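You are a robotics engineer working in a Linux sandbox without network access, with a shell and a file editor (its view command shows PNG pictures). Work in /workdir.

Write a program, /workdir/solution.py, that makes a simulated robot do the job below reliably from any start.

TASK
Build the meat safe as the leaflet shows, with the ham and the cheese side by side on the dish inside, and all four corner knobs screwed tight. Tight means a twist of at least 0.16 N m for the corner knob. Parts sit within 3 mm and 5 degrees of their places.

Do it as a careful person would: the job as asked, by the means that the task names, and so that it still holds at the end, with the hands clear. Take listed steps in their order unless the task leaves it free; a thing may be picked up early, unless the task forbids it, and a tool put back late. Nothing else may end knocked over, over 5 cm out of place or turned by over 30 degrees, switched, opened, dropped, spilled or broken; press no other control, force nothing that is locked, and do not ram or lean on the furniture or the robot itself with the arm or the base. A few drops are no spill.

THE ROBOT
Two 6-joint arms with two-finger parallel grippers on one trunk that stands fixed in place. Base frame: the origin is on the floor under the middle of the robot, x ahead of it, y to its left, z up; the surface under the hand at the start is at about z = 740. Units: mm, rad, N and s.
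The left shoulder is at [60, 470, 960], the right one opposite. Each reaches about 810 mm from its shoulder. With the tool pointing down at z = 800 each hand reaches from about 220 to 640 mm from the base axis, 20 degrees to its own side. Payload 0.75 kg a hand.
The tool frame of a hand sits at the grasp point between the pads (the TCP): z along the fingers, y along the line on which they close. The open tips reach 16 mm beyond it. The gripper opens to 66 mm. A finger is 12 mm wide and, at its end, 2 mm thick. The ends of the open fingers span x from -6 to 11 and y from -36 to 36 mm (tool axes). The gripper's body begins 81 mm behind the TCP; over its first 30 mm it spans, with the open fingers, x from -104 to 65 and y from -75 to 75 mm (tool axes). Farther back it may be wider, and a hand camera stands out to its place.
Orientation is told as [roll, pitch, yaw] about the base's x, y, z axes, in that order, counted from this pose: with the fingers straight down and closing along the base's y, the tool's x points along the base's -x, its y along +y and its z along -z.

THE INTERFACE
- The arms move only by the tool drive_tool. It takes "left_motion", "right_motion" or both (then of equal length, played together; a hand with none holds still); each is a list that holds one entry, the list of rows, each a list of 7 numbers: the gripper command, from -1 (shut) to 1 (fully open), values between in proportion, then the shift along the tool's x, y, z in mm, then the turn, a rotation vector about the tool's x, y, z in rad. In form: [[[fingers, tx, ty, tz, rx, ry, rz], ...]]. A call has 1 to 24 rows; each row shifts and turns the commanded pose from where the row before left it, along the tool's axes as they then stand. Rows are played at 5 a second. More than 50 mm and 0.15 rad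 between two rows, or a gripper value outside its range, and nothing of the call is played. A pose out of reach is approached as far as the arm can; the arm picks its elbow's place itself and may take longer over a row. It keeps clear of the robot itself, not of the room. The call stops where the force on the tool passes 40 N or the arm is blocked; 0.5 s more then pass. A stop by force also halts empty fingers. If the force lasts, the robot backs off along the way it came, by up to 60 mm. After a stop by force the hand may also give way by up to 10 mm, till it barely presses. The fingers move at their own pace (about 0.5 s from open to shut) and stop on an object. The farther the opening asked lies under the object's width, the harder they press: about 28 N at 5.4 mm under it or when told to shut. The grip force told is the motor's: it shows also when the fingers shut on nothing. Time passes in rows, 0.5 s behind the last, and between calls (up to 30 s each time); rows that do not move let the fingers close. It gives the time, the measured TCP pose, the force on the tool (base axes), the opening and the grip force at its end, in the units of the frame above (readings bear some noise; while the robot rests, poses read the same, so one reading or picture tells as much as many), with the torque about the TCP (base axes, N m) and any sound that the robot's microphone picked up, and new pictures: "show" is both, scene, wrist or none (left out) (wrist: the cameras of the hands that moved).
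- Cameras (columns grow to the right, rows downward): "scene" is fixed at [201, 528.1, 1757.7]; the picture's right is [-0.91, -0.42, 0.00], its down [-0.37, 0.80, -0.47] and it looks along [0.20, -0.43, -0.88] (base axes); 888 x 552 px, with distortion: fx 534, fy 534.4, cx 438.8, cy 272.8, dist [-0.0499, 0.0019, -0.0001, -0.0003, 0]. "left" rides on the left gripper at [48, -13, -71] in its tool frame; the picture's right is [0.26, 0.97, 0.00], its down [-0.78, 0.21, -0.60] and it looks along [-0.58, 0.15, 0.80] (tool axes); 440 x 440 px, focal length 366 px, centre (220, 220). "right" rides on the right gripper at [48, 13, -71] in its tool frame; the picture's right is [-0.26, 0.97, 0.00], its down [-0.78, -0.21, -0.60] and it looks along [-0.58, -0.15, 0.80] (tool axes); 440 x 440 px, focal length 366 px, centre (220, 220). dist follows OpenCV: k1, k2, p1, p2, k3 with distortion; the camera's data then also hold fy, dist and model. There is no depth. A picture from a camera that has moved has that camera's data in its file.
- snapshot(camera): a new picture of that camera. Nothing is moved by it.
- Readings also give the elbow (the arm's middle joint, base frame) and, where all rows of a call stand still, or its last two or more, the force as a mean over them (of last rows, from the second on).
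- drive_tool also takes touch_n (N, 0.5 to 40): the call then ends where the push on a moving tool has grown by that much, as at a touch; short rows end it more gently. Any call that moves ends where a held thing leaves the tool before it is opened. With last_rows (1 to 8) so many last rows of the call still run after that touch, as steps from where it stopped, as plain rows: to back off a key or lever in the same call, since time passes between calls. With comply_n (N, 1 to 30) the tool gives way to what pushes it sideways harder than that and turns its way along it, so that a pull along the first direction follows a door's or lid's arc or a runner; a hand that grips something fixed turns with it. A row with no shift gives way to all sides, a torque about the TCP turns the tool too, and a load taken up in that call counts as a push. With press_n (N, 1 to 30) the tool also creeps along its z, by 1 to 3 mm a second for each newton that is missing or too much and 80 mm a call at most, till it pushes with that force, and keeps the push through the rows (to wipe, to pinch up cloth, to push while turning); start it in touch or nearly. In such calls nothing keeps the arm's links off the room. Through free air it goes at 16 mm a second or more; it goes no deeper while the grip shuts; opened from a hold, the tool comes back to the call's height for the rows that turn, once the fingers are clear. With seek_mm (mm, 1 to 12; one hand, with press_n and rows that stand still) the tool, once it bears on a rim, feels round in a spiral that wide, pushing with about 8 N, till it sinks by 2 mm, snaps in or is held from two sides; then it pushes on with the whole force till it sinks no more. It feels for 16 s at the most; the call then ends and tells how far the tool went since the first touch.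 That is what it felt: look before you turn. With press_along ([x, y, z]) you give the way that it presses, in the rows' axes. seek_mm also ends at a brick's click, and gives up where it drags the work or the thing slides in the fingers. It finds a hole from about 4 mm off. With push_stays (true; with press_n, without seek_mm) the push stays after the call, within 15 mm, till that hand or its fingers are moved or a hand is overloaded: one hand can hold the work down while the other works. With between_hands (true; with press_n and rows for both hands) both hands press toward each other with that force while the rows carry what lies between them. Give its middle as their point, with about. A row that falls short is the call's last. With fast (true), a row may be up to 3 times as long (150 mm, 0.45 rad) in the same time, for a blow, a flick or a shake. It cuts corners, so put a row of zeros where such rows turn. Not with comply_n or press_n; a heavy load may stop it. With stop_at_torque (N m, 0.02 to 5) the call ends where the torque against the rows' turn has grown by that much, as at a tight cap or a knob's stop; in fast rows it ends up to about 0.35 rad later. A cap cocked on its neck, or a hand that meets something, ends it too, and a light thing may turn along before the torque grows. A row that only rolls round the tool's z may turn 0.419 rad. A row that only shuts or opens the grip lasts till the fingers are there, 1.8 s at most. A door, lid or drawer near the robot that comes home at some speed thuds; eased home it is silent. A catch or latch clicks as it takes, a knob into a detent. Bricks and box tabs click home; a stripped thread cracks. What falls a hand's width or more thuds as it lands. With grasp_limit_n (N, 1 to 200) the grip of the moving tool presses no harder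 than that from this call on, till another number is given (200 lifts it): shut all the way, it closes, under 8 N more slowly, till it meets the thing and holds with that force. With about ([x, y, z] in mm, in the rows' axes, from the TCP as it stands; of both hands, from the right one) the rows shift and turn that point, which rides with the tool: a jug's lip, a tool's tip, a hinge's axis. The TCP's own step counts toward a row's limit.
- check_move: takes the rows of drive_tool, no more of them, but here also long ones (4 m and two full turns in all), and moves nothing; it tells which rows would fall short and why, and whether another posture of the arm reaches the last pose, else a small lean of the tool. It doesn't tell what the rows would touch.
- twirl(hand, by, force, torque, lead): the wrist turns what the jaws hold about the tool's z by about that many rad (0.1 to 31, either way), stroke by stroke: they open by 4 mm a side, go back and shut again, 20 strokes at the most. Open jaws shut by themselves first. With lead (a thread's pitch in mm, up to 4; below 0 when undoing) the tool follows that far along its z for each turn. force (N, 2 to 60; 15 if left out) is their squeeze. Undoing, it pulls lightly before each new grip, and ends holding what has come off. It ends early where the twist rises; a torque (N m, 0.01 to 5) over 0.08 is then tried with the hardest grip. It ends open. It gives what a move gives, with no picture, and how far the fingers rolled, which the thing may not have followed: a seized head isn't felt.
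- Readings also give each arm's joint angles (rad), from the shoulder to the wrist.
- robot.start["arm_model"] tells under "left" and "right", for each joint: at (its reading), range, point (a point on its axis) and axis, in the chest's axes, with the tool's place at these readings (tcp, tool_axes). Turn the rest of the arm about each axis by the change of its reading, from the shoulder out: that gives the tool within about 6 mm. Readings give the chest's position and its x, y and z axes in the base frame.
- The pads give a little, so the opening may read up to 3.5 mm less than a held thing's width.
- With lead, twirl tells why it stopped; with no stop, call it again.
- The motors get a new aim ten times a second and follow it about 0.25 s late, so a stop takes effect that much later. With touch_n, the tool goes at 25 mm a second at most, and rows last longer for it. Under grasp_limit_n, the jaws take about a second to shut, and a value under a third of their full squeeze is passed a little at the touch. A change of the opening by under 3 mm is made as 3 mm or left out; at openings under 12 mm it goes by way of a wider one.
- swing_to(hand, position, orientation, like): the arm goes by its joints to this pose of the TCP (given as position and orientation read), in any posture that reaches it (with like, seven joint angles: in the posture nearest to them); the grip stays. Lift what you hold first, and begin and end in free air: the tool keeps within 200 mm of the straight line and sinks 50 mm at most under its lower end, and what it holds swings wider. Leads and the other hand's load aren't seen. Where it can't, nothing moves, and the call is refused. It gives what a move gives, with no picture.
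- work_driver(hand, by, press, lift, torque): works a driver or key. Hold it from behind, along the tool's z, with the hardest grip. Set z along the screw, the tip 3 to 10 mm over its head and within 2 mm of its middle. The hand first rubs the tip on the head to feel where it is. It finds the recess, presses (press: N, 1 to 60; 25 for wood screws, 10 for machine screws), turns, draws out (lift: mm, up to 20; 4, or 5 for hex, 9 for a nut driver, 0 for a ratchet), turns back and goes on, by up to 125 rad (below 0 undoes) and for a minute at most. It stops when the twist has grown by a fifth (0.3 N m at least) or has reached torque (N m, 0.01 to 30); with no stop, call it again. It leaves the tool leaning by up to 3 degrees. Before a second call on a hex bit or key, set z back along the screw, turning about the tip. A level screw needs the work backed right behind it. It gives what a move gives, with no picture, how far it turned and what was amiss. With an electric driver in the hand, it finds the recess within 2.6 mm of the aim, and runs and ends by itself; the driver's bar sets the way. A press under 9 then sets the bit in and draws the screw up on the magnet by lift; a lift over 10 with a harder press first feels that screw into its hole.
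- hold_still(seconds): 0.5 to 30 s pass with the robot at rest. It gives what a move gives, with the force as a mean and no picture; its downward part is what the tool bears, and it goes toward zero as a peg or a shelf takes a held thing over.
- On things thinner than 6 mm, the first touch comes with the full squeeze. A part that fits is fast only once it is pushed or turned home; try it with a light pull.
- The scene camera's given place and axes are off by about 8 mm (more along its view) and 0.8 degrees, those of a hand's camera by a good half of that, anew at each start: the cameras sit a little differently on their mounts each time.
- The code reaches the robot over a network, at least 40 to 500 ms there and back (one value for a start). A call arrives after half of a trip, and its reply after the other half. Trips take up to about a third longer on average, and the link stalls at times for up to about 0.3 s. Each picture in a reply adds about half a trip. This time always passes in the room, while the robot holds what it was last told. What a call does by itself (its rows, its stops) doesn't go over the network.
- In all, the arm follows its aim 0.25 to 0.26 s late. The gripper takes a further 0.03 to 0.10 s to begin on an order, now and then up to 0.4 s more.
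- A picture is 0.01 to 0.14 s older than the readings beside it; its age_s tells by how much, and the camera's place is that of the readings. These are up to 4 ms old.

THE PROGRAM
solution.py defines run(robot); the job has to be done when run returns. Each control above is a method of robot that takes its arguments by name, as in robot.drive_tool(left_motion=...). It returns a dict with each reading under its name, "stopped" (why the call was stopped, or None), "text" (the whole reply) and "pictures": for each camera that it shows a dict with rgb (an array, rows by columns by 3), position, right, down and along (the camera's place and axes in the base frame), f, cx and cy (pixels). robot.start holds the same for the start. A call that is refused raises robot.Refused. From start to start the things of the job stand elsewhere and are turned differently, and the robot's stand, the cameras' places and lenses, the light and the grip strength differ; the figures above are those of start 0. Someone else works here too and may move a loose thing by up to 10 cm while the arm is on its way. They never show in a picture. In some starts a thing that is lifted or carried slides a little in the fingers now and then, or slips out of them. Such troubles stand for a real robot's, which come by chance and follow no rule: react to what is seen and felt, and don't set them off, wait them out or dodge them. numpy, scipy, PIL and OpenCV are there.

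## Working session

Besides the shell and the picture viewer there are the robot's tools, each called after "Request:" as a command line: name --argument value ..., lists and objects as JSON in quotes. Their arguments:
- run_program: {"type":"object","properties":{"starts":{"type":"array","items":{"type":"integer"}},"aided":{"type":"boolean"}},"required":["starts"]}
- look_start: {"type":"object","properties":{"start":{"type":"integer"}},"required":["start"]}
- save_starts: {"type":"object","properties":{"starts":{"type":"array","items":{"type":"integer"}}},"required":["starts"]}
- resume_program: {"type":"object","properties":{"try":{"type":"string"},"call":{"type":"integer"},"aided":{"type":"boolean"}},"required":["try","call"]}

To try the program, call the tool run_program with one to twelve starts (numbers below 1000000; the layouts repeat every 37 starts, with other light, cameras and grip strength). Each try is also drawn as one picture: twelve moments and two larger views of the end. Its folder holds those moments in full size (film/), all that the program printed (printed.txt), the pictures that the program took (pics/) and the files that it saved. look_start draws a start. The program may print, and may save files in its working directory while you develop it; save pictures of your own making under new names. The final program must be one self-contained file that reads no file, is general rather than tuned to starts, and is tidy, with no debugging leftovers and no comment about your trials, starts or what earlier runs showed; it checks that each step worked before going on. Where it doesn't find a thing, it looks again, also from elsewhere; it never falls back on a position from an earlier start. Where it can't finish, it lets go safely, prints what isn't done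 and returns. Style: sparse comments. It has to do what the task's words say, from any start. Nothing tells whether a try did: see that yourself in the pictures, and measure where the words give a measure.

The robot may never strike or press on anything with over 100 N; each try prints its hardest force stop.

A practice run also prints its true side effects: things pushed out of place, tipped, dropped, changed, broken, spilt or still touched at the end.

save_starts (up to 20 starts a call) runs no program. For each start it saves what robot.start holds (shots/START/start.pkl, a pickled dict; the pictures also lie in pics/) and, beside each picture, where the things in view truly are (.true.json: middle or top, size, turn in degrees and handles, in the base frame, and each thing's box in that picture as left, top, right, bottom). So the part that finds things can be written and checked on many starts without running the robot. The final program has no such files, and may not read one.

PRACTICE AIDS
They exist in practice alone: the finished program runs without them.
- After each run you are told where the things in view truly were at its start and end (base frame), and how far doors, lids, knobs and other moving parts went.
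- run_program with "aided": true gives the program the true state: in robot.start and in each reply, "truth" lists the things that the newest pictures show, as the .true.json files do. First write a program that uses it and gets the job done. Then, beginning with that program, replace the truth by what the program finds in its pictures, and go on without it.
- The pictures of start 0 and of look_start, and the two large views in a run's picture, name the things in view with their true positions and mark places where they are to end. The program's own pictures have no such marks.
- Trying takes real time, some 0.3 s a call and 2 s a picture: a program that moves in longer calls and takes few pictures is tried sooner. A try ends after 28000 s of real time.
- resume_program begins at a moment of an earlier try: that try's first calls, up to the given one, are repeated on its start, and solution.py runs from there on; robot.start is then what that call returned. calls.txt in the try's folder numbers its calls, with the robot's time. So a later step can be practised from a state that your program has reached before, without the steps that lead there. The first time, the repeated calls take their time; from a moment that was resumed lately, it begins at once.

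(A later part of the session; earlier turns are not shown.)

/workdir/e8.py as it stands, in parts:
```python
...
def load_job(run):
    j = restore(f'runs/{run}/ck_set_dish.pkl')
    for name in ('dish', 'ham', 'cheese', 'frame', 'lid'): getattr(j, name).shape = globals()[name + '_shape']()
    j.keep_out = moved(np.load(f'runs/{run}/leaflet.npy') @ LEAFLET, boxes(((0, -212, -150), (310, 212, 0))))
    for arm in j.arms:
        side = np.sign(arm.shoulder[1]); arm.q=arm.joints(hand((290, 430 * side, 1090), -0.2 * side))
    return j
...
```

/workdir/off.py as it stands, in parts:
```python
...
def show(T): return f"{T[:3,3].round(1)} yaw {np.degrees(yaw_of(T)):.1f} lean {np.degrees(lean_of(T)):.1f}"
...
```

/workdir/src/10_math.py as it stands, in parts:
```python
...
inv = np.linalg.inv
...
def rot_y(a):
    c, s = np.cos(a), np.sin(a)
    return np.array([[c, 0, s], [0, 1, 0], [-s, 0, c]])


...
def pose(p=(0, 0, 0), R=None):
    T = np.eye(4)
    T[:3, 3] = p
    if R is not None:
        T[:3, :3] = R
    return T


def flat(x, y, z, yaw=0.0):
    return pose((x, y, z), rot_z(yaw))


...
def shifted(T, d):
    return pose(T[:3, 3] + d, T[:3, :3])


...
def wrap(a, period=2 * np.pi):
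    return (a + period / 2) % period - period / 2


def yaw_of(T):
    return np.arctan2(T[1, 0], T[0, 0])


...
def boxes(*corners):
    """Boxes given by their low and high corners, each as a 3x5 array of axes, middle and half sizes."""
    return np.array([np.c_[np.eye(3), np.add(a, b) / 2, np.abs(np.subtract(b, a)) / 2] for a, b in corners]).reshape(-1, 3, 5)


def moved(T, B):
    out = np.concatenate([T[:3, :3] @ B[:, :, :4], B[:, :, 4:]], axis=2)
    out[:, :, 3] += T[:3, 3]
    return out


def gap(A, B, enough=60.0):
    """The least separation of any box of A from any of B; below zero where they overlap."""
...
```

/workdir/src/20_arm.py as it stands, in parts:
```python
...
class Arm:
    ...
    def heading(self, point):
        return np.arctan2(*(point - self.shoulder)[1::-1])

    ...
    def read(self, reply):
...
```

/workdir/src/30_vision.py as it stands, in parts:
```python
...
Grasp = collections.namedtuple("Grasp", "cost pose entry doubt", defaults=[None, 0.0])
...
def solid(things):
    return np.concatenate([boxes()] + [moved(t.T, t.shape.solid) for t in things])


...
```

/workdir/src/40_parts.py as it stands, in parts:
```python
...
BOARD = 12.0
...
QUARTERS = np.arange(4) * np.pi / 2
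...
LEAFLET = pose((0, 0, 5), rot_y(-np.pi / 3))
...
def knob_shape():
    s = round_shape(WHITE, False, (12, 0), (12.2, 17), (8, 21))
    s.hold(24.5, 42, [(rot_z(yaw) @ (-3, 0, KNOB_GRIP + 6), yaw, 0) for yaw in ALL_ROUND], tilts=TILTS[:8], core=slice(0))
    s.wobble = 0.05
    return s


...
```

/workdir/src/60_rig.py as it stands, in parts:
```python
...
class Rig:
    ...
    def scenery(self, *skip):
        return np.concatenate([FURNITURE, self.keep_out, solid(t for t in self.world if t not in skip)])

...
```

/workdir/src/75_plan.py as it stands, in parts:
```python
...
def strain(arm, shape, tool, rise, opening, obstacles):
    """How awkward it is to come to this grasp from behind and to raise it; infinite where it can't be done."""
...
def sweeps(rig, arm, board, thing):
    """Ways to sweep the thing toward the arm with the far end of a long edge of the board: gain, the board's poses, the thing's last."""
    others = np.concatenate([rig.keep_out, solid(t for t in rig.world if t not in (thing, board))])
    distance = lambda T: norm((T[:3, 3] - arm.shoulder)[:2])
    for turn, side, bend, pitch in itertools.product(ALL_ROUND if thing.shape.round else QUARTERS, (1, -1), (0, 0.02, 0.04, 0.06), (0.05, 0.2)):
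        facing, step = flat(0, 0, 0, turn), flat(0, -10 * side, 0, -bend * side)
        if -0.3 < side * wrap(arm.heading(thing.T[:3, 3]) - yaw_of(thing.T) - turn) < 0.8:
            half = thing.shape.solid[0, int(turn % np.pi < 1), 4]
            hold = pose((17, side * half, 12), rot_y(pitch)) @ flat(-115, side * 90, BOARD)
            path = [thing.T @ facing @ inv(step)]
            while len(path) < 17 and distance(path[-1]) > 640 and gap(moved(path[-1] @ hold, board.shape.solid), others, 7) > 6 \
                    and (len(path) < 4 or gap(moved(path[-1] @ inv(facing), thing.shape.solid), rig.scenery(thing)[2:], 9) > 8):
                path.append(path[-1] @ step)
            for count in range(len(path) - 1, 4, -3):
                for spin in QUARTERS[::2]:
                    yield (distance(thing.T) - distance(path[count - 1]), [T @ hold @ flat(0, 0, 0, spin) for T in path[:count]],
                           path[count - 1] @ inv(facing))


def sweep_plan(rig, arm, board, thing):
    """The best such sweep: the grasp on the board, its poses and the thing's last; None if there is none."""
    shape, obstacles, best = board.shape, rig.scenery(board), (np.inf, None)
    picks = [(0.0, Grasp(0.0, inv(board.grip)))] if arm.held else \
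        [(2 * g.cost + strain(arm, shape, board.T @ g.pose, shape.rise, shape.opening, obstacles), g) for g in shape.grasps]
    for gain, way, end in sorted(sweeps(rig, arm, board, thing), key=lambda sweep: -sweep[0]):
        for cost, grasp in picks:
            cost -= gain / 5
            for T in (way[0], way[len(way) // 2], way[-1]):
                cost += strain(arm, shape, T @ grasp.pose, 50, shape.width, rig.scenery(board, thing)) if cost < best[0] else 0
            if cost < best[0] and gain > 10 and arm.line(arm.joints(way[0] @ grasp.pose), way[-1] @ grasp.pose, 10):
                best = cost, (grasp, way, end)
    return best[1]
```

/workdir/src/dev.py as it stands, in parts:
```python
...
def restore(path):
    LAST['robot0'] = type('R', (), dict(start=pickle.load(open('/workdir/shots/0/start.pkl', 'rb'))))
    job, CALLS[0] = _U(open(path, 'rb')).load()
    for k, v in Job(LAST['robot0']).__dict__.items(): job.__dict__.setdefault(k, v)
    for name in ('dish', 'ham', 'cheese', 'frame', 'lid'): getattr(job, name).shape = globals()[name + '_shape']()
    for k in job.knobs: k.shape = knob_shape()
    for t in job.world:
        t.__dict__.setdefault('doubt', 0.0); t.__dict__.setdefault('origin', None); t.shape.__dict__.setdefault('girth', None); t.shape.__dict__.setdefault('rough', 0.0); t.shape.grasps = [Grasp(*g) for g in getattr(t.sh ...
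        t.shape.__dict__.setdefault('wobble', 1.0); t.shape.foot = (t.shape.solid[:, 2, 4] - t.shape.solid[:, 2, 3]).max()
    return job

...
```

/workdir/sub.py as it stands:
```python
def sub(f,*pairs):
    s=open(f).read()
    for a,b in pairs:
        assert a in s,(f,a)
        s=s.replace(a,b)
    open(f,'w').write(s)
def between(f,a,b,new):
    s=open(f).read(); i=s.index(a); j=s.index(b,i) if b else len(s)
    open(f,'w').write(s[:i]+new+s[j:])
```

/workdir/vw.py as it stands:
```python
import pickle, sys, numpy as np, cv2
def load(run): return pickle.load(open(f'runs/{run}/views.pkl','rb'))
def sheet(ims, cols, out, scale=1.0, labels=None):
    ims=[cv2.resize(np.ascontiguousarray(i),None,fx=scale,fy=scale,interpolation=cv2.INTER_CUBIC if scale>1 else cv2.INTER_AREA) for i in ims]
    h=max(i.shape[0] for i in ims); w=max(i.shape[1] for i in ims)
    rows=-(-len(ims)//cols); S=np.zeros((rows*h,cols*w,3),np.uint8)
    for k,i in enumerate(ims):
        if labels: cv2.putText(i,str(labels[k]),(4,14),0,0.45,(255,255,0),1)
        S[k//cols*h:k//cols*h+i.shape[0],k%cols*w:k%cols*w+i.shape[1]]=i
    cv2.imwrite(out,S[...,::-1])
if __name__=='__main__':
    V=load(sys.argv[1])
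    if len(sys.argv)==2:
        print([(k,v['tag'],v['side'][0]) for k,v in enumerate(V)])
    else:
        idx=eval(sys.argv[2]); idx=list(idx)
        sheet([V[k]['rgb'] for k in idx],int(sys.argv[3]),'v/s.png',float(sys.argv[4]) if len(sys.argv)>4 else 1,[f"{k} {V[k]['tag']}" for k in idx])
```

```bash
cd /workdir; cat src/80_handle.py
```

```text
# ---------------------------------------------------------------- taking and putting

def heights(thing, goal):
    """How high the corners of the thing's foot are above their places."""
    return (apply(thing.T, thing.shape.tips) - apply(goal, thing.shape.tips))[:, 2]


def misfit(thing, goal):
    """How far the thing's foot is from its place: across, upward (mm) and by its turn (rad)."""
    off = untwist(inv(goal) @ thing.T)
    turn = lean_of(inv(goal) @ thing.T) if thing.shape.round else norm(off[3:])
    return norm(off[:2]), heights(thing, goal).max(), turn


class Hands(Bench):
    """Takes parts, passes them from hand to hand and sets them in place."""

    def reach(self, arm, T):
        q = arm.joints(T, -0.02)
        if q is None:
            raise Again(f"the {arm.side} arm cannot reach {T[:3, 3].round()}")
        return q

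    def go(self, arm, T):
        """Brings the tool to T, with the idle hand out of its way."""
        other, q = self.other(arm), self.reach(arm, T)
        if not other.held and (gap(arm.body(q), other.body(), 110) < 110 or self.route(arm, q) is None):
            self.park(other)
        self.travel(arm, q)

    def creep(self, arm, T, step=4.0, free=True):
        """Comes to T in short closed-loop steps."""
        start = arm.tool()
        count = int(norm(untwist(inv(start) @ T) * (1, 1, 1, 100, 100, 100)) / step) + 1
        for k in range(1, count + 1):
            arm.follow([self.reach(arm, blend(start, T, k / count))], free=free)

    def refind(self, thing, views):
        """Refines the place of a thing that stands free, if the newest view still shows it there."""
        before = thing.T
        share = fit(views[-1:], [resting([thing], 3, 0.04, height=0.7)], self.world, WIDE)[0]
        gone, thing.T = share < 0.42 and thing.shown >= 12, before
        note(f'   refind {thing.name} {[v.index for v in views]} share {share:.2f} of {thing.shown}', end=' ')
        if gone:
            raise Again(f"the {thing.name} is not where it was", thing)
        fit(views, [resting([thing], 3, 0.04, height=0.7)], self.world, WIDE)
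        note('moved', deg(inv(before) @ thing.T))

    def study(self, views, thing, sigma, frame, starts, seat=None):
        """Fits the thing from several starts, together with its seat's support; gives the share of its edges found."""
        group = [t for t in self.group(seat.support) if t is not thing] if seat and seat.support else []
        riders = [t for t in group[1:] if t not in self.posts + [self.frame]]
        first, best = {t: t.T for t in [thing] + group}, (-1.0, None)
        for start in starts:
            for t in first:
                t.T = first[t]
            thing.T = frame @ twist(start) @ inv(frame) @ thing.T
            freedoms = [Freedom([thing], sigma, frame)]
            if group:
                freedoms += [resting(group, 1.5, 0.01, height=0.1)]
                freedoms += [Freedom([post], (0.4, 0.4, 0.1, 0.003, 0.003, 0.015)) for post in seat.guides]
            share = fit(views, freedoms, self.world, WIDE, FAIR if seat else STEADY, riders)[0]
            if share > best[0] + 0.02:
                best = share, {t: t.T for t in first}
            if share > 0.82:
                break
        found, shown = sum(t.found for t in group), sum(t.shown for t in group)
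        there = shown < 60 or found > 0.3 * shown
        for t, T in (best[1] if best[0] > 0.4 and there else first).items():
            t.T = T
        note(f'   study {thing.name} {[v.index for v in views]} share {best[0]:.2f} of {thing.shown} moved', deg(inv(frame) @ thing.T @ inv(first[thing]) @ frame), *[f'{t.name} {t.found}/{t.shown} {deg(inv(first[t]) @ t.T)[[0, 1, 5]]}' for t in group[:1] + list(seat.guides if seat else [])])
        if not there:
            raise Again(f"the {seat.support.name} is not where it was", seat.support)
        return best[0]

    def measure(self, arm, views, seat=None):
        """Finds how the held thing lies in the fingers, in which it may have slid and swung."""
        thing = arm.held
        sigma = np.array([4, 1.2, 4, 0.025, 0.06, 0.025]) * np.repeat([1, thing.shape.wobble], 3) + np.repeat([0, thing.doubt], 3)
        slides = [(x, 0, z, 0, turn, 0) for x, z, turn in ((0, 0, 0), (0, 4, 0), (0, 0, 0.05), (0, 0, -0.05), (4, 0, 0), (-4, 0, 0),
                                                          (0, 8, 0), (0, -4, 0), (0, 0, 0.12), (0, 0, -0.12))]
        share = self.study(views, thing, sigma, arm.tool(), [s for s in slides if abs(s[4]) <= 2 * sigma[4]], seat)
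        if share < 0.62 and len(views) > 1:
            swings = np.arange(-20, 21) * 0.035 * (thing.shape.wobble == 1)
            motions = scan(views, [thing], arm.tool() @ pose(R=rot_x(np.pi / 2)), 18, np.unique(swings), 3, 6)
            slides = [untwist(inv(arm.tool()) @ motion @ arm.tool()) for motion in [np.eye(4)] + motions]
            share = self.study(views, thing, sigma, arm.tool(), slides, seat)
        thing.grip = inv(arm.tool()) @ thing.T
        return share

    def take_hold(self, arm, thing, grasp):
        """Shuts the fingers on the thing, which squares itself to the pads as far as friction lets it."""
        shape = thing.shape
        arm.jaws(0, shape.force, rest=10 if shape.force < 8 else 6)
        note(f'   shut {arm.width:.1f} miss', deg(inv(thing.T @ grasp.entry) @ arm.tool()))
        if not max(shape.width - 4.5, 1.2) < arm.width < shape.width + 3 + 70 * grasp.doubt:
            arm.jaws(shape.opening)
            arm.move(behind(arm.tool()), step=12)
            raise Again(f"the {thing.name} was not between the fingers", thing)
        off = untwist(inv(thing.T @ grasp.entry) @ arm.tool()) * (1, 0, 1, 0, 1, 0)
        thing.grip, thing.doubt, thing.on = inv(grasp.pose @ twist(off)), grasp.doubt, None
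        arm.held = thing

    def pick(self, arm, thing, grasp):
        arm.opening = thing.shape.opening
        self.go(arm, behind(thing.T @ grasp.entry))
        views = []
        for back in (34, 13):
            views.append(self.look(arm))
            self.refind(thing, views)
            arm.move(behind(thing.T @ grasp.entry, back), step=8)
        self.refind(thing, views + [self.look(arm)])
        thing.origin = Seat(thing.on, inv(thing.on.T) @ thing.T if thing.on else thing.T, TENON * (thing in self.posts + self.panels))
        self.creep(arm, thing.T @ grasp.entry)
        self.take_hold(arm, thing, grasp)
        start = arm.tool()
        arm.move(raised(start, 16), step=4, free=False)
        arm.move(raised(start, thing.shape.rise), step=8)
        self.measure(arm, [self.look(arm)])

    def sweep_in(self, thing):
        """Sweeps a thing that lies out of reach nearer with an edge of the top frame."""
        arm, frame = self.nearest_arm(thing.T[:3, 3]), self.frame
        plan = sweep_plan(self, arm, frame, thing)
        if plan is None:
            raise Failed(f"the {thing.name} is out of reach")
        grasp, way, end = plan
        note('SWEEP IN', grasp.pose[:3, 3], 'tilt', np.arccos(-grasp.pose[2, 2]), show(way[0]), show(way[-1]), show(end))
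        if not arm.held:
            self.pick(arm, frame, grasp)
        tool = lambda T: T @ inv(frame.grip)
        self.go(arm, tool(raised(way[0], 45)))
        self.measure(arm, [self.look(arm)])
        self.creep(arm, tool(way[0]), 8)
        thing.T = end
        arm.move(*map(tool, [*way[1:], way[-2], raised(way[-2], 45)]), step=6, free=False)
        self.install([frame], [frame.origin])
        self.locate(thing)

    def hand_over(self, plan):
        giver, taker, thing, second = plan.arm, self.other(plan.arm), plan.thing, plan.second.pose
        self.go(giver, plan.meeting @ inv(thing.grip))
        taker.opening = thing.shape.opening
        self.travel(taker, self.reach(taker, behind(thing.T @ second)))
        views = [self.look(taker), self.look(giver)]
        self.measure(giver, views)
        taker.move(behind(thing.T @ second, 30), step=10)
        self.measure(giver, views + [self.look(taker)])
        taker.move(behind(thing.T @ second, 12), step=6)
        self.creep(taker, thing.T @ second)
        self.take_hold(taker, thing, plan.second)
        giver.held = None
        giver.jaws(thing.shape.opening, rest=4)
        giver.move(behind(giver.tool()), step=8, free=False)
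        self.measure(taker, [self.look(taker), self.look(giver)])

    def lower(self, arm, goal, height, free=False):
        """One step to height above goal; gives how far above that the held thing stays, and its worst miss across."""
        thing = arm.held
        arm.follow([self.reach(arm, raised(goal, height) @ inv(thing.grip))], free=free)
        miss = apply(thing.T, thing.shape.tips) - apply(goal, thing.shape.tips)
        note(f'{height:.0f}:{miss[:, 2].mean() - height:+.1f}({norm(miss[:, :2], axis=1).max():.1f})', end=' ')
        return miss[:, 2].mean() - height, norm(miss[:, :2], axis=1).max()

    def line_up(self, arm, goal, depth):
        """Brings the held thing to just above its fit; False if something is in the way."""
        arm.move(raised(goal, max(depth + 9, heights(arm.held, goal).min())) @ inv(arm.held.grip), step=8)
        for _ in range(4):
            if self.lower(arm, goal, depth + 9, free=True)[0] > -3:
                break
        blocked = 0
        for step in range(9):
            short, across = self.lower(arm, goal, depth + max(4, 6 - step), free=not blocked)
            blocked = (blocked + 1) * (short > 2.5)
            if blocked == 3 or step and across < 0.75 + 0.1 * step:
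                break
        return blocked < 3

    def enter(self, arm, seat, goal):
        """Starts the held thing into its fit. One that catches by an end swings in the fingers unfelt, so long fits get a look."""
        depth = seat.depth
        if not any(height + self.lower(arm, goal, height)[0] < depth - 2 for height in (depth - 3.5, depth - 4.5)):
            return False
        if depth > 20:
            self.lower(arm, goal, depth - 8)
            self.measure(arm, [self.look(self.other(arm)), self.look(arm)], seat)
            note('   entered', heights(arm.held, goal) - depth, end=' ')
            return heights(arm.held, goal).max() < depth - 2.5
        return True

    def insert(self, arm, seat, goal):
        """Lowers the held thing into its fit; False where it comes to a stop short of its place."""
        if not self.line_up(arm, goal, seat.depth) or seat.depth and not self.enter(arm, seat, goal):
            note(arm.force)
            return False
        height = min(seat.depth - 3.5, heights(arm.held, goal).mean()) if seat.depth else 4
        while True:
            height = max(-2, height - np.clip(height / 4, 4, 12))
            short, across = self.lower(arm, goal, height)
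            if short > 7 or across > 7 or height + short < 0.8 or height == -2:
                note(arm.force)
                return height + short < (2.8 if seat.depth else 4.5)

    def slide_in(self, arm, goal, depth):
        """For a shallow recess: dips a corner by the hand into it and draws that corner against the walls."""
        grip = inv(arm.held.grip)[:2, 3]
        corner = np.where(np.abs(grip) > 12, np.sign(grip), self.rng.choice((-1, 1)))
        way = lambda far: goal @ pose((*far * corner, 0))
        if not self.line_up(arm, way(-2.2), depth):
            return False
        for far in np.arange(-2.2, 8.5, 1.3):
            self.lower(arm, way(far), 0)
            if (apply(inv(goal), arm.held.T[:3, 3])[:2] * corner).min() > 0.4:
                break
        note(arm.force)
        return True

    def let_go(self, arm):
        thing, arm.held = arm.held, None
        arm.jaws(thing.shape.width + 10, rest=4)
        start = arm.tool()
        arm.move(behind(start, 20), step=5, free=False)
        arm.move(behind(start), step=14)

    def sits(self, thing, seat, views):
        """Whether the views show the thing in its seat. A deep fit leaves it little play, so that is tried first."""
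        believed, tight = thing.T, 0.0
        if seat.depth and not seat.shallow:
            thing.T = seat.goal()
            tight = self.study(views, thing, (0.7, 0.7, 0.3, 0.003, 0.003, 0.015), thing.T, [np.zeros(6)], seat)
            believed, thing.T = thing.T, believed
        share = self.study(views, thing, np.array([2, 2, 2, 0.025, 0.025, 0.03]) * np.repeat([1, thing.shape.wobble], 3), thing.T, [np.zeros(6)], seat)
        if tight > max(share - 0.06, 0.4):
            thing.T, share = believed, tight
        across, up, turn = misfit(thing, seat.goal())
        note(f'   sits? across {across:.1f} up {up:.1f} turn {57 * turn:.1f}')
        return share > 0.4 and across < (4 if seat.depth else 2.6) and up < seat.height_limit and turn < rad(4)

    def lift(self, arm, height):
        """Raises the tool by height, or as far as the arm reaches."""
        goals = (raised(arm.tool(), z) for z in np.arange(height, 0, -4))
        for goal in itertools.islice((T for T in goals if arm.line(arm.q, T, 5)), 1):
            arm.move(goal, step=5, free=False)

    def put(self, arm, seat):
        """Sets the held thing into the seat while the other hand watches, and lets go once it is seen to sit."""
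        thing, other, tips = arm.held, self.other(arm), arm.held.shape.tips
        hover = lambda: raised(seat.goal(), seat.depth + HOVER) @ inv(thing.grip)
        self.go(arm, hover())
        last = seat.goal() @ inv(thing.grip)
        arm.reserved = np.concatenate([arm.body(self.reach(arm, T), thing.shape.opening) for T in (last, behind(last))])
        watched, unsure = [], False
        for attempt in range(12):
            if attempt % 4 == 0 or unsure:
                points = np.vstack([apply(thing.T, tips), apply(raised(seat.goal(), seat.depth + 1), tips)])
                watched = self.observe([other], points, 170 + 0.6 * np.ptp(points, axis=0).max(), 0.6, 2, watched[-1:])
            else:
                watched = [self.look(other)]
            unsure = self.measure(arm, watched + [self.look(arm)], seat) < 0.4 and thing.shown > 40
            search = rot_z(2.4 * attempt)[:, 0] * (attempt % 2) * min(0.25 * (attempt - 1), 1.6)
            note('   try', attempt, end=' ')
            if unsure:
                continue
            if seat.shallow:
                if self.slide_in(arm, seat.goal(), seat.depth):
                    break
            elif self.insert(arm, seat, shifted(seat.goal(), search)):
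                down = self.sits(thing, seat, [self.look(other), self.look(arm)])
                thing.grip = inv(arm.tool()) @ thing.T
                if down:
                    break
            self.lift(arm, seat.depth + (STUD + 4 if thing in self.panels else 12) - heights(thing, seat.goal()).min())
        else:
            raise Again(f"the {thing.name} does not go in")
        self.let_go(arm)
        arm.reserved, thing.on = boxes(), seat.support
        views = [self.look(arm), self.look(other)]
        if seat.shallow:
            views += self.observe(self.arms, apply(raised(thing.T, 18), tips), 260, 0.55, 2, views)
        return self.sits(thing, seat, views)

    def withdraw(self, arm):
        """Brings a hand back into free air after a trouble, with its load if it still has it."""
        arm.reserved = boxes()
        self.call("hold_still", seconds=0.5)
        if arm.held and arm.width < max(arm.held.shape.width - 5, 1.2):
            thing, arm.held = arm.held, None
            thing.T = flat(*thing.T[:2, 3], TABLE + thing.shape.foot, yaw_of(thing.T))
        arm.sync()
        for way in (raised(arm.tool(), 25), behind(arm.tool(), 40))[::1 if arm.held else -1]:
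            if gap(arm.body(), self.obstacles(arm)) < 12 and arm.line(arm.q, way, 8):
                arm.move(way, step=8, free=False)
                break

    def locate(self, thing):
        """Searches for a thing that is not where it was, together with what it stands on or bears."""
        group = self.group(thing.on or thing)
        seen = group if group[0] is not self.base else [self.frame] if self.frame in group else [self.base]
        turns, step = [0] if thing.shape.round else rad(np.arange(-60, 61, 6)), 4 if thing in self.knobs else 6
        centre = np.mean([t.T[:2, 3] for t in seen], axis=0)
        views = self.find(seen, centre, 130, rad(np.arange(-30, 31, 5)) if len(group) > 1 else turns, step, 340,
                          riders=[t for t in group if t not in seen])
        if thing not in seen + [self.base]:
            self.find([thing], thing.T[:2, 3], 25, turns, step, 250, views)
        note('   located', thing.name, show(thing.T))

    def clearings(self, thing):
        """Free places on the table on the way from the thing to the nearer shoulder."""
        ahead, others = self.nearest_arm(thing.T[:3, 3]).heading(thing.T[:3, 3]), solid(t for t in self.world if t is not thing)
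        places = [flat(*thing.T[:2, 3] - far * rot_z(ahead + aside)[:2, 0], TABLE + thing.shape.foot, yaw)
                  for far in (50, 110, 170) for aside in (0, 0.7, -0.7) for yaw in ALL_ROUND[::2]]
        return [Seat(None, T) for T in places if T[0, 3] > self.base.T[0, 3] and gap(moved(T, thing.shape.solid), others) > 15]

    def recover(self, thing):
        for arm in self.arms:
            self.withdraw(arm)
        if all(arm.held is not thing for arm in self.arms):
            self.locate(thing)

    def carry_out(self, plan):
        """Whether the thing has come to the plan's seat. After a grasp of doubtful outcome the rest is planned anew."""
        arm = plan.arm
        note('PLAN', plan.thing.name, plan.arm.side, round(plan.cost, 1), 'tilt', round(57 * np.arccos(-plan.grasp.pose[2, 2])), plan.grasp.pose[:3, 3], 'lean' * (not np.allclose(plan.grasp.pose, plan.grasp.pose if plan.grasp.entry is None else plan.grasp.entry)), 'handover' if plan.second else '', 'to', plan.seat.place[:3, 3], 'call', CALLS[0])
        if not arm.held:
            self.pick(arm, plan.thing, plan.grasp)
            if plan.grasp.doubt:
                return False
        if plan.second:
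            self.hand_over(plan)
            arm = self.other(arm)
        return self.put(arm, plan.seat)

    def install(self, things, seats, stopovers=list, handover=False, fetch=None):
        """Brings one of the things to one of the seats, and tells which; fetch helps where it is out of reach."""
        lost = None
        for _ in range(16):
            try:
                if lost:
                    self.recover(lost)
                thing, lost = things[0], None
                held = any(arm.held is thing for arm in self.arms)
                plan = choose(self, things, seats, stopovers() + [thing.origin] * held, handover)
                if not plan.arm and thing not in self.posts + self.panels:
                    plan = choose(self, [thing], seats, self.clearings(thing))
                if not plan.arm and held:
                    plan = choose(self, [thing], [thing.origin], handover=handover)
                if plan.arm:
                    things = [plan.thing]
                    if self.carry_out(plan) and plan.seat in seats:
                        return plan.thing
                elif fetch and not held and not thing.on:
                    fetch(thing)
                else:
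                    raise Failed(f"the {thing.name} is out of reach")
            except Again as trouble:
                note('TROUBLE', trouble)
                lost = trouble.lost or lost or things[0]
        raise Failed(f"the {things[0].name} is not in its place")

    def set_down(self, arm):
        """Lowers the held thing till it rests on whatever is below, and lets go."""
        row = [-1.0, *map(float, -10 * arm.tool()[2, :3]), 0, 0, 0]
        self.call("drive_tool", **{arm.side + "_motion": [[row] * 24]}, touch_n=12)
        arm.lose_sync()
        self.let_go(arm)

    def clear(self):
        """Puts back what the hands still hold, and takes them out of the way."""
        for arm in self.arms:
            with suppress(Failed):
                self.withdraw(arm)
                if arm.held:
                    self.install([arm.held], [arm.held.origin], handover=True)
        for arm in self.arms:
            with suppress(Failed):
                if arm.held:
                    self.set_down(arm)
                self.park(arm)
```

```bash
cd /workdir; cat e8.py; cat exp14.py; cat exp16.py; cat exp6.py; cat mk.sh; cat final.py; cat off.py; ls runs | tail -30
```

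```text
from off import *
from t3 import desc
import time
def load_job(run):
    j = restore(f'runs/{run}/ck_set_dish.pkl')
    for name in ('dish', 'ham', 'cheese', 'frame', 'lid'): getattr(j, name).shape = globals()[name + '_shape']()
    j.keep_out = moved(np.load(f'runs/{run}/leaflet.npy') @ LEAFLET, boxes(((0, -212, -150), (310, 212, 0))))
    for arm in j.arms:
        side = np.sign(arm.shoulder[1]); arm.q=arm.joints(hand((290, 430 * side, 1090), -0.2 * side))
    return j
def go(j, thing, seats, stops):
    print(thing.name, show(thing.T), round(norm((thing.T[:3, 3] - j.right.shoulder)[:2])), 'gap', round(gap(solid([thing]), j.scenery(thing)[2:])), flush=True)
    for _ in range(3):
        p = choose(j, [thing], seats, stops)
        if not p.arm: p = choose(j, [thing], seats, j.clearings(thing))
        if p.arm: print('   plan', desc(p)); return
        t0 = time.time(); plan = sweep_plan(j, j.nearest_arm(thing.T[:3, 3]), j.frame, thing)
        if plan is None: print('   no sweep', len(list(sweeps(j, j.right, j.frame, thing)))); return
        g, way, thing.T = plan
        print('   sweep', g.pose[:3, 3], 'tilt %.2f' % np.arccos(-g.pose[2, 2]), len(way), show(way[0]), '->', show(thing.T), round(norm((thing.T[:3, 3] - j.right.shoulder)[:2])), round(time.time() - t0), flush=True)
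for run, name, d in eval(sys.argv[1]):
    j = load_job(run); t = getattr(j, name); t.T = shifted(t.T, (*d[:2], 0)) @ flat(0, 0, 0, rad(d[2]))
    spots = lambda x, *turns: [Seat(j.base, flat(x, 0, 0, a + turn)) for a in QUARTERS[::2] for turn in turns]
    if name == 'ham':
        j.cheese.T = j.frame.T @ flat(0, 0, -12); go(j, t, spots(35, 0), spots(-35, 0) + spots(-15, 0, 0.5, -0.5, 1, -1, np.pi / 2))
    else:
        j.ham.T = spots(35, 0)[0].goal(); go(j, t, [Seat(j.base, flat(-35.5, 0, 0, a)) for a in ALL_ROUND], [])

def run(robot):
    steps(robot, ALL[2:4], '/workdir/runs/030_start17/ck_set_dish.pkl')

def run(robot):
    steps(robot, ALL[2:4], '/workdir/runs/036_start100/ck_set_dish.pkl')

def run(robot):
    steps(robot, ALL)
#!/bin/bash
cd /workdir; cat src/[1-9]*.py src/dev.py $1 > solution.py; python3 -c "import ast;ast.parse(open('solution.py').read())"
# builds the final solution.py (no dev code)
import glob, re, ast
s=''.join(open(f).read() for f in sorted(glob.glob('src/[1-9]*.py')))
out=[l for l in s.split('\n') if not re.match(r'\s*(note\(|self\.misses = |n = len\(twists\))', l)]
s='\n'.join(out)
ast.parse(s)
for w in ('note(','CALLS','LAST','deg(','show(','.index for'): assert w not in s,w
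open('solution.py','w').write(s)
print(len(out),'lines; longest',max(map(len,out)))
# offline helpers: loads src and wraps saved views
import glob, pickle, sys, numpy as np, cv2
from vw import sheet, load
for f in sorted(glob.glob('src/[1-8]*.py')): exec(compile(open(f).read(), f, 'exec'))
np.set_printoptions(suppress=True, precision=2, linewidth=170)
def view(d):
    v = View.__new__(View)
    v.rgb, v.q, v.T, v.d = d['rgb'], d['q'], d['T'].copy(), d
    v.f, v.centre, v.size = 365.5, np.array([219.5, 219.5]), np.array([440, 440])
    v.image = cv2.GaussianBlur(v.rgb.astype(np.float32), (0, 0), 0.7)
    v.blockers = d.get('blockers', boxes()); v.carried = {}
    T, w = d['hands'][0 if d['side'] == 'left' else 1]
    v.free = np.ones(v.rgb.shape[:2], np.uint8)
    for side in (-1, 1):
        cv2.fillConvexPoly(v.free, cv2.convexHull(v.project(apply(T, (FINGER_OUTLINE + (0, w / 2, 0)) * (1, side, 1)))[0].astype(np.int32)), 0)
    return v
def views(run): return [view(d) for d in load(run)]
def draw(v, things, world=None, scale=2, crop=None, mask=False, T=None):
    im = cv2.resize(v.rgb, None, fx=scale, fy=scale, interpolation=cv2.INTER_CUBIC)
    if mask:
        for c in cv2.findContours(cv2.resize(1 - v.free, None, fx=scale, fy=scale), cv2.RETR_LIST, cv2.CHAIN_APPROX_SIMPLE)[0]: cv2.polylines(im, [c], True, (255, 0, 255), 1)
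    for t in things:
        if t.T is None: continue
        p, uv, n, w = outline(v, t, t.T, v.T if T is None else T, np.concatenate([opaque(things if world is None else world), v.blockers]))
        for u, ok in zip(uv, v.shows(uv)):
            if ok: cv2.circle(im, tuple(np.round(((u + 0.5) * scale - 0.5) * 16).astype(int)), 14, (0, 255, 255), -1, cv2.LINE_AA, 4)
    if crop is not None:
        x, y, w, h = crop; im = im[int(y * scale):int((y + h) * scale), int(x * scale):int((x + w) * scale)]
    return np.ascontiguousarray(im)
def around(v, p, half):
    u = v.project(np.array(p, float))[0]
    x, y = np.clip(u - half, 0, 440 - 2 * half).astype(int)
    return (x, y, 2 * half, 2 * half)
def show(T): return f"{T[:3,3].round(1)} yaw {np.degrees(yaw_of(T)):.1f} lean {np.degrees(lean_of(T)):.1f}"
def tri(obs):
    A = np.zeros((3, 3)); b = np.zeros(3)
    for v, uv in obs:
        d = v.T[:3, :3] @ np.r_[(np.array(uv) - v.centre) / v.f, 1]; d /= norm(d)
        P = np.eye(3) - np.outer(d, d); A += P; b += P @ v.T[:3, 3]
    return np.linalg.solve(A, b)
def tr(v, name): return [t for t in v.d['truth'] if name in t['name']]
class FakeRobot:
    def __init__(self, s): self.start = pickle.load(open(f'shots/{s}/start.pkl', 'rb'))
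def rigfor(s): return Rig(FakeRobot(s))
def attach(rig, V):
    for v in V:
        v.arm = rig.left if v.d['side'] == 'left' else rig.right
        v.T = v.arm.tool(v.q) @ v.arm.mount
exec(open('src/dev.py').read().split('class _P')[1].join(['class _P','']).split('def save')[0])
LAST={}; CALLS=[0]
def restore(path):
    return _U(open(path,'rb')).load()[0]
note=print
def deg(T): return untwist(T) * (1, 1, 1, 57.3, 57.3, 57.3)
028_start25
029_start25
030_start15
030_start17
030_start22
030_start9
031_start17
031_start22
031_start9
032_start17
033_start17
034_start17
035_start17
036_start100
036_start101
036_start102
036_start103
036_start104
036_start106
036_start107
036_start108
036_start109
036_start110
036_start111
036_start112
037_start100
038_start111
039_start100
040_start17
041_start17
```

```bash
cd /workdir; cat > e15.py <<'EOF'
from off import *
exec(open('e8.py').read().split('def go')[0].split('import time')[1])
j = load_job('030_start17')
print('ham', show(j.ham.T), 'cheese', show(j.cheese.T)); 
for t in j.world: print(t.name, show(t.T))
print('leaflet', show(np.load('runs/030_start17/leaflet.npy')))
j.cheese.T = j.frame.T @ flat(0, 0, -12)
rig, arm, board, thing = j, j.right, j.frame, j.ham
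for turn, side, pitch in itertools.product(QUARTERS, (1, -1), (0.05, 0.2)):
    a = side * wrap(arm.heading(thing.T[:3, 3]) - yaw_of(thing.T) - turn)
    if not -0.3 < a < 0.8: continue
    facing = flat(0,0,0,turn)
    half = thing.shape.solid[0, int(turn % np.pi < 1), 4]
    hold = pose((17, side * half, 12), rot_y(pitch)) @ flat(-115, side * 90, BOARD)
    for k in (-1, 0, 2, 4, 6):
        T = thing.T @ facing @ flat(0, -10*side*k, 0)
        B = moved(T @ hold, board.shape.solid)
        print(round(turn,2), side, pitch, round(a,2), k, 'keep', round(gap(B, rig.keep_out)), {t.name: round(gap(B, solid([t]))) for t in rig.world if t not in (thing, board) and gap(B, solid([t])) < 15}, 'thing', round(gap(moved(T @ inv(facing), thing.shape.solid), rig.scenery(thing)[2:])))
EOF
python3 e15.py; cat e12.py | head -30
```

```text
ham [668.2 -36.  740. ] yaw 16.2 lean 0.0 cheese [577.6 -77.2 740. ] yaw 0.4 lean 0.0
base [436.3 109.4 768.4] yaw 96.5 lean 0.0
top frame [ 427.  -163.7  752. ] yaw 83.8 lean 0.0
knob [ 552.  -344.2  740. ] yaw -3.3 lean 0.0
knob [ 409.3 -325.7  740. ] yaw -6.4 lean 0.0
knob [ 444.7 -379.1  740. ] yaw 0.3 lean 0.0
knob [ 415.4 -453.9  740. ] yaw 1.4 lean 0.0
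lid [ 712.3 -279.9  746.3] yaw 70.1 lean 0.0
cheese [577.6 -77.2 740. ] yaw 0.4 lean 0.0
ham [668.2 -36.  740. ] yaw 16.2 lean 0.0
dish [436.  109.4 764.9] yaw -83.7 lean 0.2
post rack [550.5 308.5 740.3] yaw 2.6 lean 0.0
post [460.4 304.8 762.5] yaw -87.4 lean 0.0
post [520.5 307.4 762.4] yaw -177.3 lean 0.0
post [580.7 310.  762.5] yaw -87.1 lean 0.0
post [640.8 312.8 762.4] yaw 2.7 lean 0.0
panel [485.1 398.6 747.9] yaw -4.4 lean 0.0
panel [488.8 446.5 747.9] yaw -4.4 lean 0.0
panel [492.5 494.4 747.9] yaw -4.4 lean 0.0
panel [496.1 542.2 747.9] yaw -4.4 lean 0.0
panel rack [490.6 470.4 739.9] yaw -4.4 lean 0.0
leaflet [732.6  59.7 740. ] yaw -0.2 lean 0.0
0.0 1 0.05 0.34 -1 keep 60 {'base': -11, 'dish': -10} thing 32
0.0 1 0.05 0.34 0 keep 58 {'base': -11, 'dish': -10} thing 30
0.0 1 0.05 0.34 2 keep 53 {'base': -11, 'dish': -10} thing 24
0.0 1 0.05 0.34 4 keep 47 {'base': -11, 'dish': -10} thing 18
0.0 1 0.05 0.34 6 keep 41 {'base': -11, 'dish': -10} thing 13
0.0 1 0.2 0.34 -1 keep 60 {'base': 5, 'dish': -1} thing 32
0.0 1 0.2 0.34 0 keep 58 {'base': 5, 'dish': -1} thing 30
0.0 1 0.2 0.34 2 keep 53 {'base': 6, 'dish': 0} thing 24
0.0 1 0.2 0.34 4 keep 47 {'base': 6, 'dish': 0} thing 18
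0.0 1 0.2 0.34 6 keep 42 {'base': 7, 'dish': 1} thing 13
from off import *
# top-down mosaics of the table plane from the survey's views
out = []
for run in sys.argv[1:]:
    V = views(run); j = restore(f'runs/{run}/ck_survey.pkl'); attach(j, V[:60])
    V = [v for v in V[:60] if 'find' in v.d['tag'] or 'calibrate' in v.d['tag']]
    bx, by = j.base.T[:2, 3]
    xs, ys = np.arange(450, -200, -1.5) + bx, np.arange(350, -750, -1.5) + by
    P = np.stack([*np.meshgrid(xs, ys, indexing='ij'), np.full((len(xs), len(ys)), 740.)], -1)
    best, im = np.full(P.shape[:2], -1.), np.zeros((*P.shape[:2], 3), np.uint8)
    for v in V:
        uv, loc = v.project(P); ok = v.shows(uv) & (loc[..., 2] > 50)
        d = v.T[:3, 3] - P; w = d[..., 2] / norm(d, axis=2) * ok * (d[..., 0] < 0.25 * d[..., 2]) + 0.01 * ok
        m = (w > best) & ok; best[m] = w[m]
        im[m] = cv2.remap(v.rgb, uv.astype(np.float32), None, cv2.INTER_LINEAR)[m]
    for x in (305, -120): cv2.line(im, (0, int((450 - x) / 1.5)), (2000, int((450 - x) / 1.5)), (0, 255, 255), 1)
    for y in (215, -215, -600): cv2.line(im, (int((350 - y) / 1.5), 0), (int((350 - y) / 1.5), 900), (0, 255, 255), 1)
    out.append(im)
sheet(out, 3, 'v/s.png', 0.85, sys.argv[1:])
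```

```bash
cd /workdir; python3 - <<'EOF'
from sub import sub
sub('src/75_plan.py', ("(0, 0.02, 0.04, 0.06), (0.05, 0.2))", "(0, 0.02, 0.04, 0.06), (0.05, 0.2, 0.33))"))
EOF
time python3 e8.py "[('030_start17','ham',(0,0,0)),('036_start100','cheese',(50,-20,0)),('036_start111','ham',(40,0,0))]"
```

```text
ham [668.2 -36.  740. ] yaw 16.2 lean 0.0 747 gap 30
   sweep [-28.15 -71.3    7.  ] tilt 0.80 12 [543.5  68.6 800.6] yaw 17.3 lean 18.9 -> [ 687.3 -134.   740. ] yaw 4.7 lean 0.0 712 1
   plan r+36L 10.0
cheese [ 751.5 -160.6  740. ] yaw 9.2 lean 0.0 758 gap 59
   no sweep 28
ham [685.6 -72.4 740. ] yaw -4.1 lean 0.0 741 gap 7
   no sweep 0
real	0m29.826s
user	0m29.933s
sys	0m0.044s
```

```bash
cd /workdir; cat > e15.py <<'EOF'
from off import *
exec(open('e8.py').read().split('def go')[0].split('import time')[1])
j = load_job('036_start100')
j.cheese.T = shifted(j.cheese.T, (50,-20,0)); j.ham.T = j.base.T @ flat(35,0,0)
for t in j.world[:10]: print(t.name, show(t.T))
print('leaflet', show(np.load('runs/036_start100/leaflet.npy')))
for gain, way, end in sweeps(j, j.right, j.frame, j.cheese): print(round(gain), len(way), show(way[0]), show(end))
EOF
python3 e15.py
```

```text
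base [380.9  90.9 768.6] yaw 93.6 lean 0.0
top frame [ 407.8 -171.5  752. ] yaw 86.8 lean 0.0
knob [ 308.  -430.5  740. ] yaw -13.7 lean 0.0
knob [ 446.5 -368.7  740. ] yaw -2.0 lean 0.0
knob [ 425.  -450.9  740. ] yaw 0.2 lean 0.0
knob [ 384.2 -339.1  740. ] yaw -15.1 lean 0.0
lid [ 751.5 -307.   746.1] yaw 3.8 lean 0.0
cheese [ 751.5 -160.6  740. ] yaw 9.2 lean 0.0
ham [378.7 125.8 768.6] yaw 93.6 lean 0.0
dish [382.6  90.8 764.7] yaw -85.9 lean 0.7
leaflet [656.9 145.3 740. ] yaw 3.7 lean 0.0
41 11 [ 802.6 -305.9  800.7] yaw 54.2 lean 18.9 [ 678.5 -108.   740. ] yaw 9.2 lean 0.0
41 11 [ 802.6 -305.9  800.7] yaw -125.8 lean 18.9 [ 678.5 -108.   740. ] yaw 9.2 lean 0.0
28 8 [ 802.6 -305.9  800.7] yaw 54.2 lean 18.9 [ 702.8 -125.5  740. ] yaw 9.2 lean 0.0
28 8 [ 802.6 -305.9  800.7] yaw -125.8 lean 18.9 [ 702.8 -125.5  740. ] yaw 9.2 lean 0.0
15 5 [ 802.6 -305.9  800.7] yaw 54.2 lean 18.9 [ 727.1 -143.1  740. ] yaw 9.2 lean 0.0
15 5 [ 802.6 -305.9  800.7] yaw -125.8 lean 18.9 [ 727.1 -143.1  740. ] yaw 9.2 lean 0.0
53 12 [ 799.7 -306.9  800.7] yaw 53.1 lean 18.9 [ 665.6 -109.7  740. ] yaw 20.7 lean 0.0
53 12 [ 799.7 -306.9  800.7] yaw -126.9 lean 18.9 [ 665.6 -109.7  740. ] yaw 20.7 lean 0.0
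36 9 [ 799.7 -306.9  800.7] yaw 53.1 lean 18.9 [ 692.4 -123.2  740. ] yaw 17.2 lean 0.0
36 9 [ 799.7 -306.9  800.7] yaw -126.9 lean 18.9 [ 692.4 -123.2  740. ] yaw 17.2 lean 0.0
20 6 [ 799.7 -306.9  800.7] yaw 53.1 lean 18.9 [ 718.3 -138.2  740. ] yaw 13.8 lean 0.0
20 6 [ 799.7 -306.9  800.7] yaw -126.9 lean 18.9 [ 718.3 -138.2  740. ] yaw 13.8 lean 0.0
90 16 [ 796.8 -307.8  800.7] yaw 51.9 lean 18.9 [ 622.4 -111.3  740. ] yaw 41.3 lean 0.0
90 16 [ 796.8 -307.8  800.7] yaw -128.1 lean 18.9 [ 622.4 -111.3  740. ] yaw 41.3 lean 0.0
68 13 [ 796.8 -307.8  800.7] yaw 51.9 lean 18.9 [ 652.  -115.6  740. ] yaw 34.4 lean 0.0
68 13 [ 796.8 -307.8  800.7] yaw -128.1 lean 18.9 [ 652.  -115.6  740. ] yaw 34.4 lean 0.0
46 10 [ 796.8 -307.8  800.7] yaw 51.9 lean 18.9 [ 681.  -123.5  740. ] yaw 27.5 lean 0.0
46 10 [ 796.8 -307.8  800.7] yaw -128.1 lean 18.9 [ 681.  -123.5  740. ] yaw 27.5 lean 0.0
27 7 [ 796.8 -307.8  800.7] yaw 51.9 lean 18.9 [ 708.8 -134.7  740. ] yaw 20.7 lean 0.0
27 7 [ 796.8 -307.8  800.7] yaw -128.1 lean 18.9 [ 708.8 -134.7  740. ] yaw 20.7 lean 0.0
102 16 [ 793.8 -308.7  800.7] yaw 50.8 lean 18.9 [ 619.3 -129.   740. ] yaw 57.3 lean 0.0
102 16 [ 793.8 -308.7  800.7] yaw -129.2 lean 18.9 [ 619.3 -129.   740. ] yaw 57.3 lean 0.0
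75 13 [ 793.8 -308.7  800.7] yaw 50.8 lean 18.9 [ 649.1 -126.1  740. ] yaw 47.0 lean 0.0
75 13 [ 793.8 -308.7  800.7] yaw -129.2 lean 18.9 [ 649.1 -126.1  740. ] yaw 47.0 lean 0.0
51 10 [ 793.8 -308.7  800.7] yaw 50.8 lean 18.9 [ 678.9 -128.7  740. ] yaw 36.7 lean 0.0
51 10 [ 793.8 -308.7  800.7] yaw -129.2 lean 18.9 [ 678.9 -128.7  740. ] yaw 36.7 lean 0.0
29 7 [ 793.8 -308.7  800.7] yaw 50.8 lean 18.9 [ 707.9 -136.5  740. ] yaw 26.4 lean 0.0
29 7 [ 793.8 -308.7  800.7] yaw -129.2 lean 18.9 [ 707.9 -136.5  740. ] yaw 26.4 lean 0.0
```

```bash
cd /workdir; python3 - <<'EOF'
from sub import sub
sub('src/dev.py', ("    for k in job.knobs: k.shape = knob_shape()\n", "    for k in job.knobs: k.shape = knob_shape()\n    if os.path.exists(os.path.dirname(path) + '/leaflet.npy'): job.keep_out = moved(np.load(os.path.dirname(path) + '/leaflet.npy') @ LEAFLET, boxes(((0, -212, -150), (310, 212, 0))))\n"))
sub('src/75_plan.py', ("""    shape, obstacles, best = board.shape, rig.scenery(board), (np.inf, None)
    picks = [(0.0, Grasp(0.0, inv(board.grip)))] if arm.held else \\
        [(2 * g.cost + strain(arm, shape, board.T @ g.pose, shape.rise, shape.opening, obstacles), g) for g in shape.grasps]""",
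"""    shape, obstacles, best = board.shape, rig.scenery(board, thing), (np.inf, None)
    picks = [(0.0, Grasp(0.0, inv(board.grip)))] if arm.held else \\
        [(2 * g.cost + strain(arm, shape, board.T @ g.pose, shape.rise, shape.opening, rig.scenery(board)), g) for g in shape.grasps]"""),
("50, shape.width, rig.scenery(board, thing)) if", "50, shape.width, obstacles) if"))
EOF
./mk.sh exp14.py
```

```text
(no output)
```

Request:
resume_program --try "030_start17" --call 222

```text
start 17: the program ran to its end; ended at 894 s after 271 calls; force stops 0; side effects: none; picture: runs/042_start17/film.png
truly, at the start (base frame, mm): safe base middle [431.0, 105.0, 754.0], turned -83.0 degrees; larder dish middle [629.0, 106.0, 749.0], turned -87.0 degrees; piece of ham middle [662.0, -39.0, 759.0], turned 16.0 degrees; small cheese middle [571.0, -80.0, 758.0], turned -86.0 degrees; corner post middle [455.0, 300.0, 829.0], turned -87.0 degrees; corner post middle [515.0, 303.0, 829.0], turned -177.0 degrees; corner post middle [575.0, 306.0, 829.0], turned -87.0 degrees; corner post middle [635.0, 309.0, 829.0], turned 3.0 degrees; long mesh panel middle [491.0, 538.0, 810.0], turned -4.0 degrees; short mesh panel middle [488.0, 490.0, 810.0], turned -4.0 degrees; long mesh panel middle [484.0, 442.0, 810.0], turned -4.0 degrees; short mesh panel middle [480.0, 394.0, 810.0], turned -4.0 degrees; top frame middle [422.0, -167.0, 746.0], turned -96.0 degrees; mesh lid middle [708.0, -283.0, 759.0], turned -110.0 degrees; corner knob middle [440.0, -382.0, 750.0], turned 160.0 degrees; corner knob middle [411.0, -457.0, 750.0], turned -32.0 degrees
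truly, at the end (base frame, mm): safe base middle [431.0, 105.0, 754.0], turned -84.0 degrees; larder dish middle [430.0, 105.0, 774.0], turned 96.0 degrees; piece of ham middle [426.0, 141.0, 788.0], turned -83.0 degrees; small cheese middle [435.0, 71.0, 787.0], turned 173.0 degrees; corner post middle [455.0, 300.0, 829.0], turned -87.0 degrees; corner post middle [515.0, 303.0, 829.0], turned -177.0 degrees; corner post middle [575.0, 306.0, 829.0], turned -87.0 degrees; corner post middle [635.0, 309.0, 829.0], turned 3.0 degrees; long mesh panel middle [491.0, 538.0, 810.0], turned -4.0 degrees; short mesh panel middle [488.0, 490.0, 810.0], turned -4.0 degrees; long mesh panel middle [484.0, 442.0, 810.0], turned -4.0 degrees; short mesh panel middle [480.0, 394.0, 810.0], turned -4.0 degrees; top frame middle [435.0, -194.0, 746.0], turned -95.0 degrees; mesh lid middle [708.0, -283.0, 759.0], turned -110.0 degrees; corner knob middle [440.0, -382.0, 750.0], turned 160.0 degrees; corner knob middle [411.0, -457.0, 750.0], turned -32.0 degrees
DONE calls 493
```

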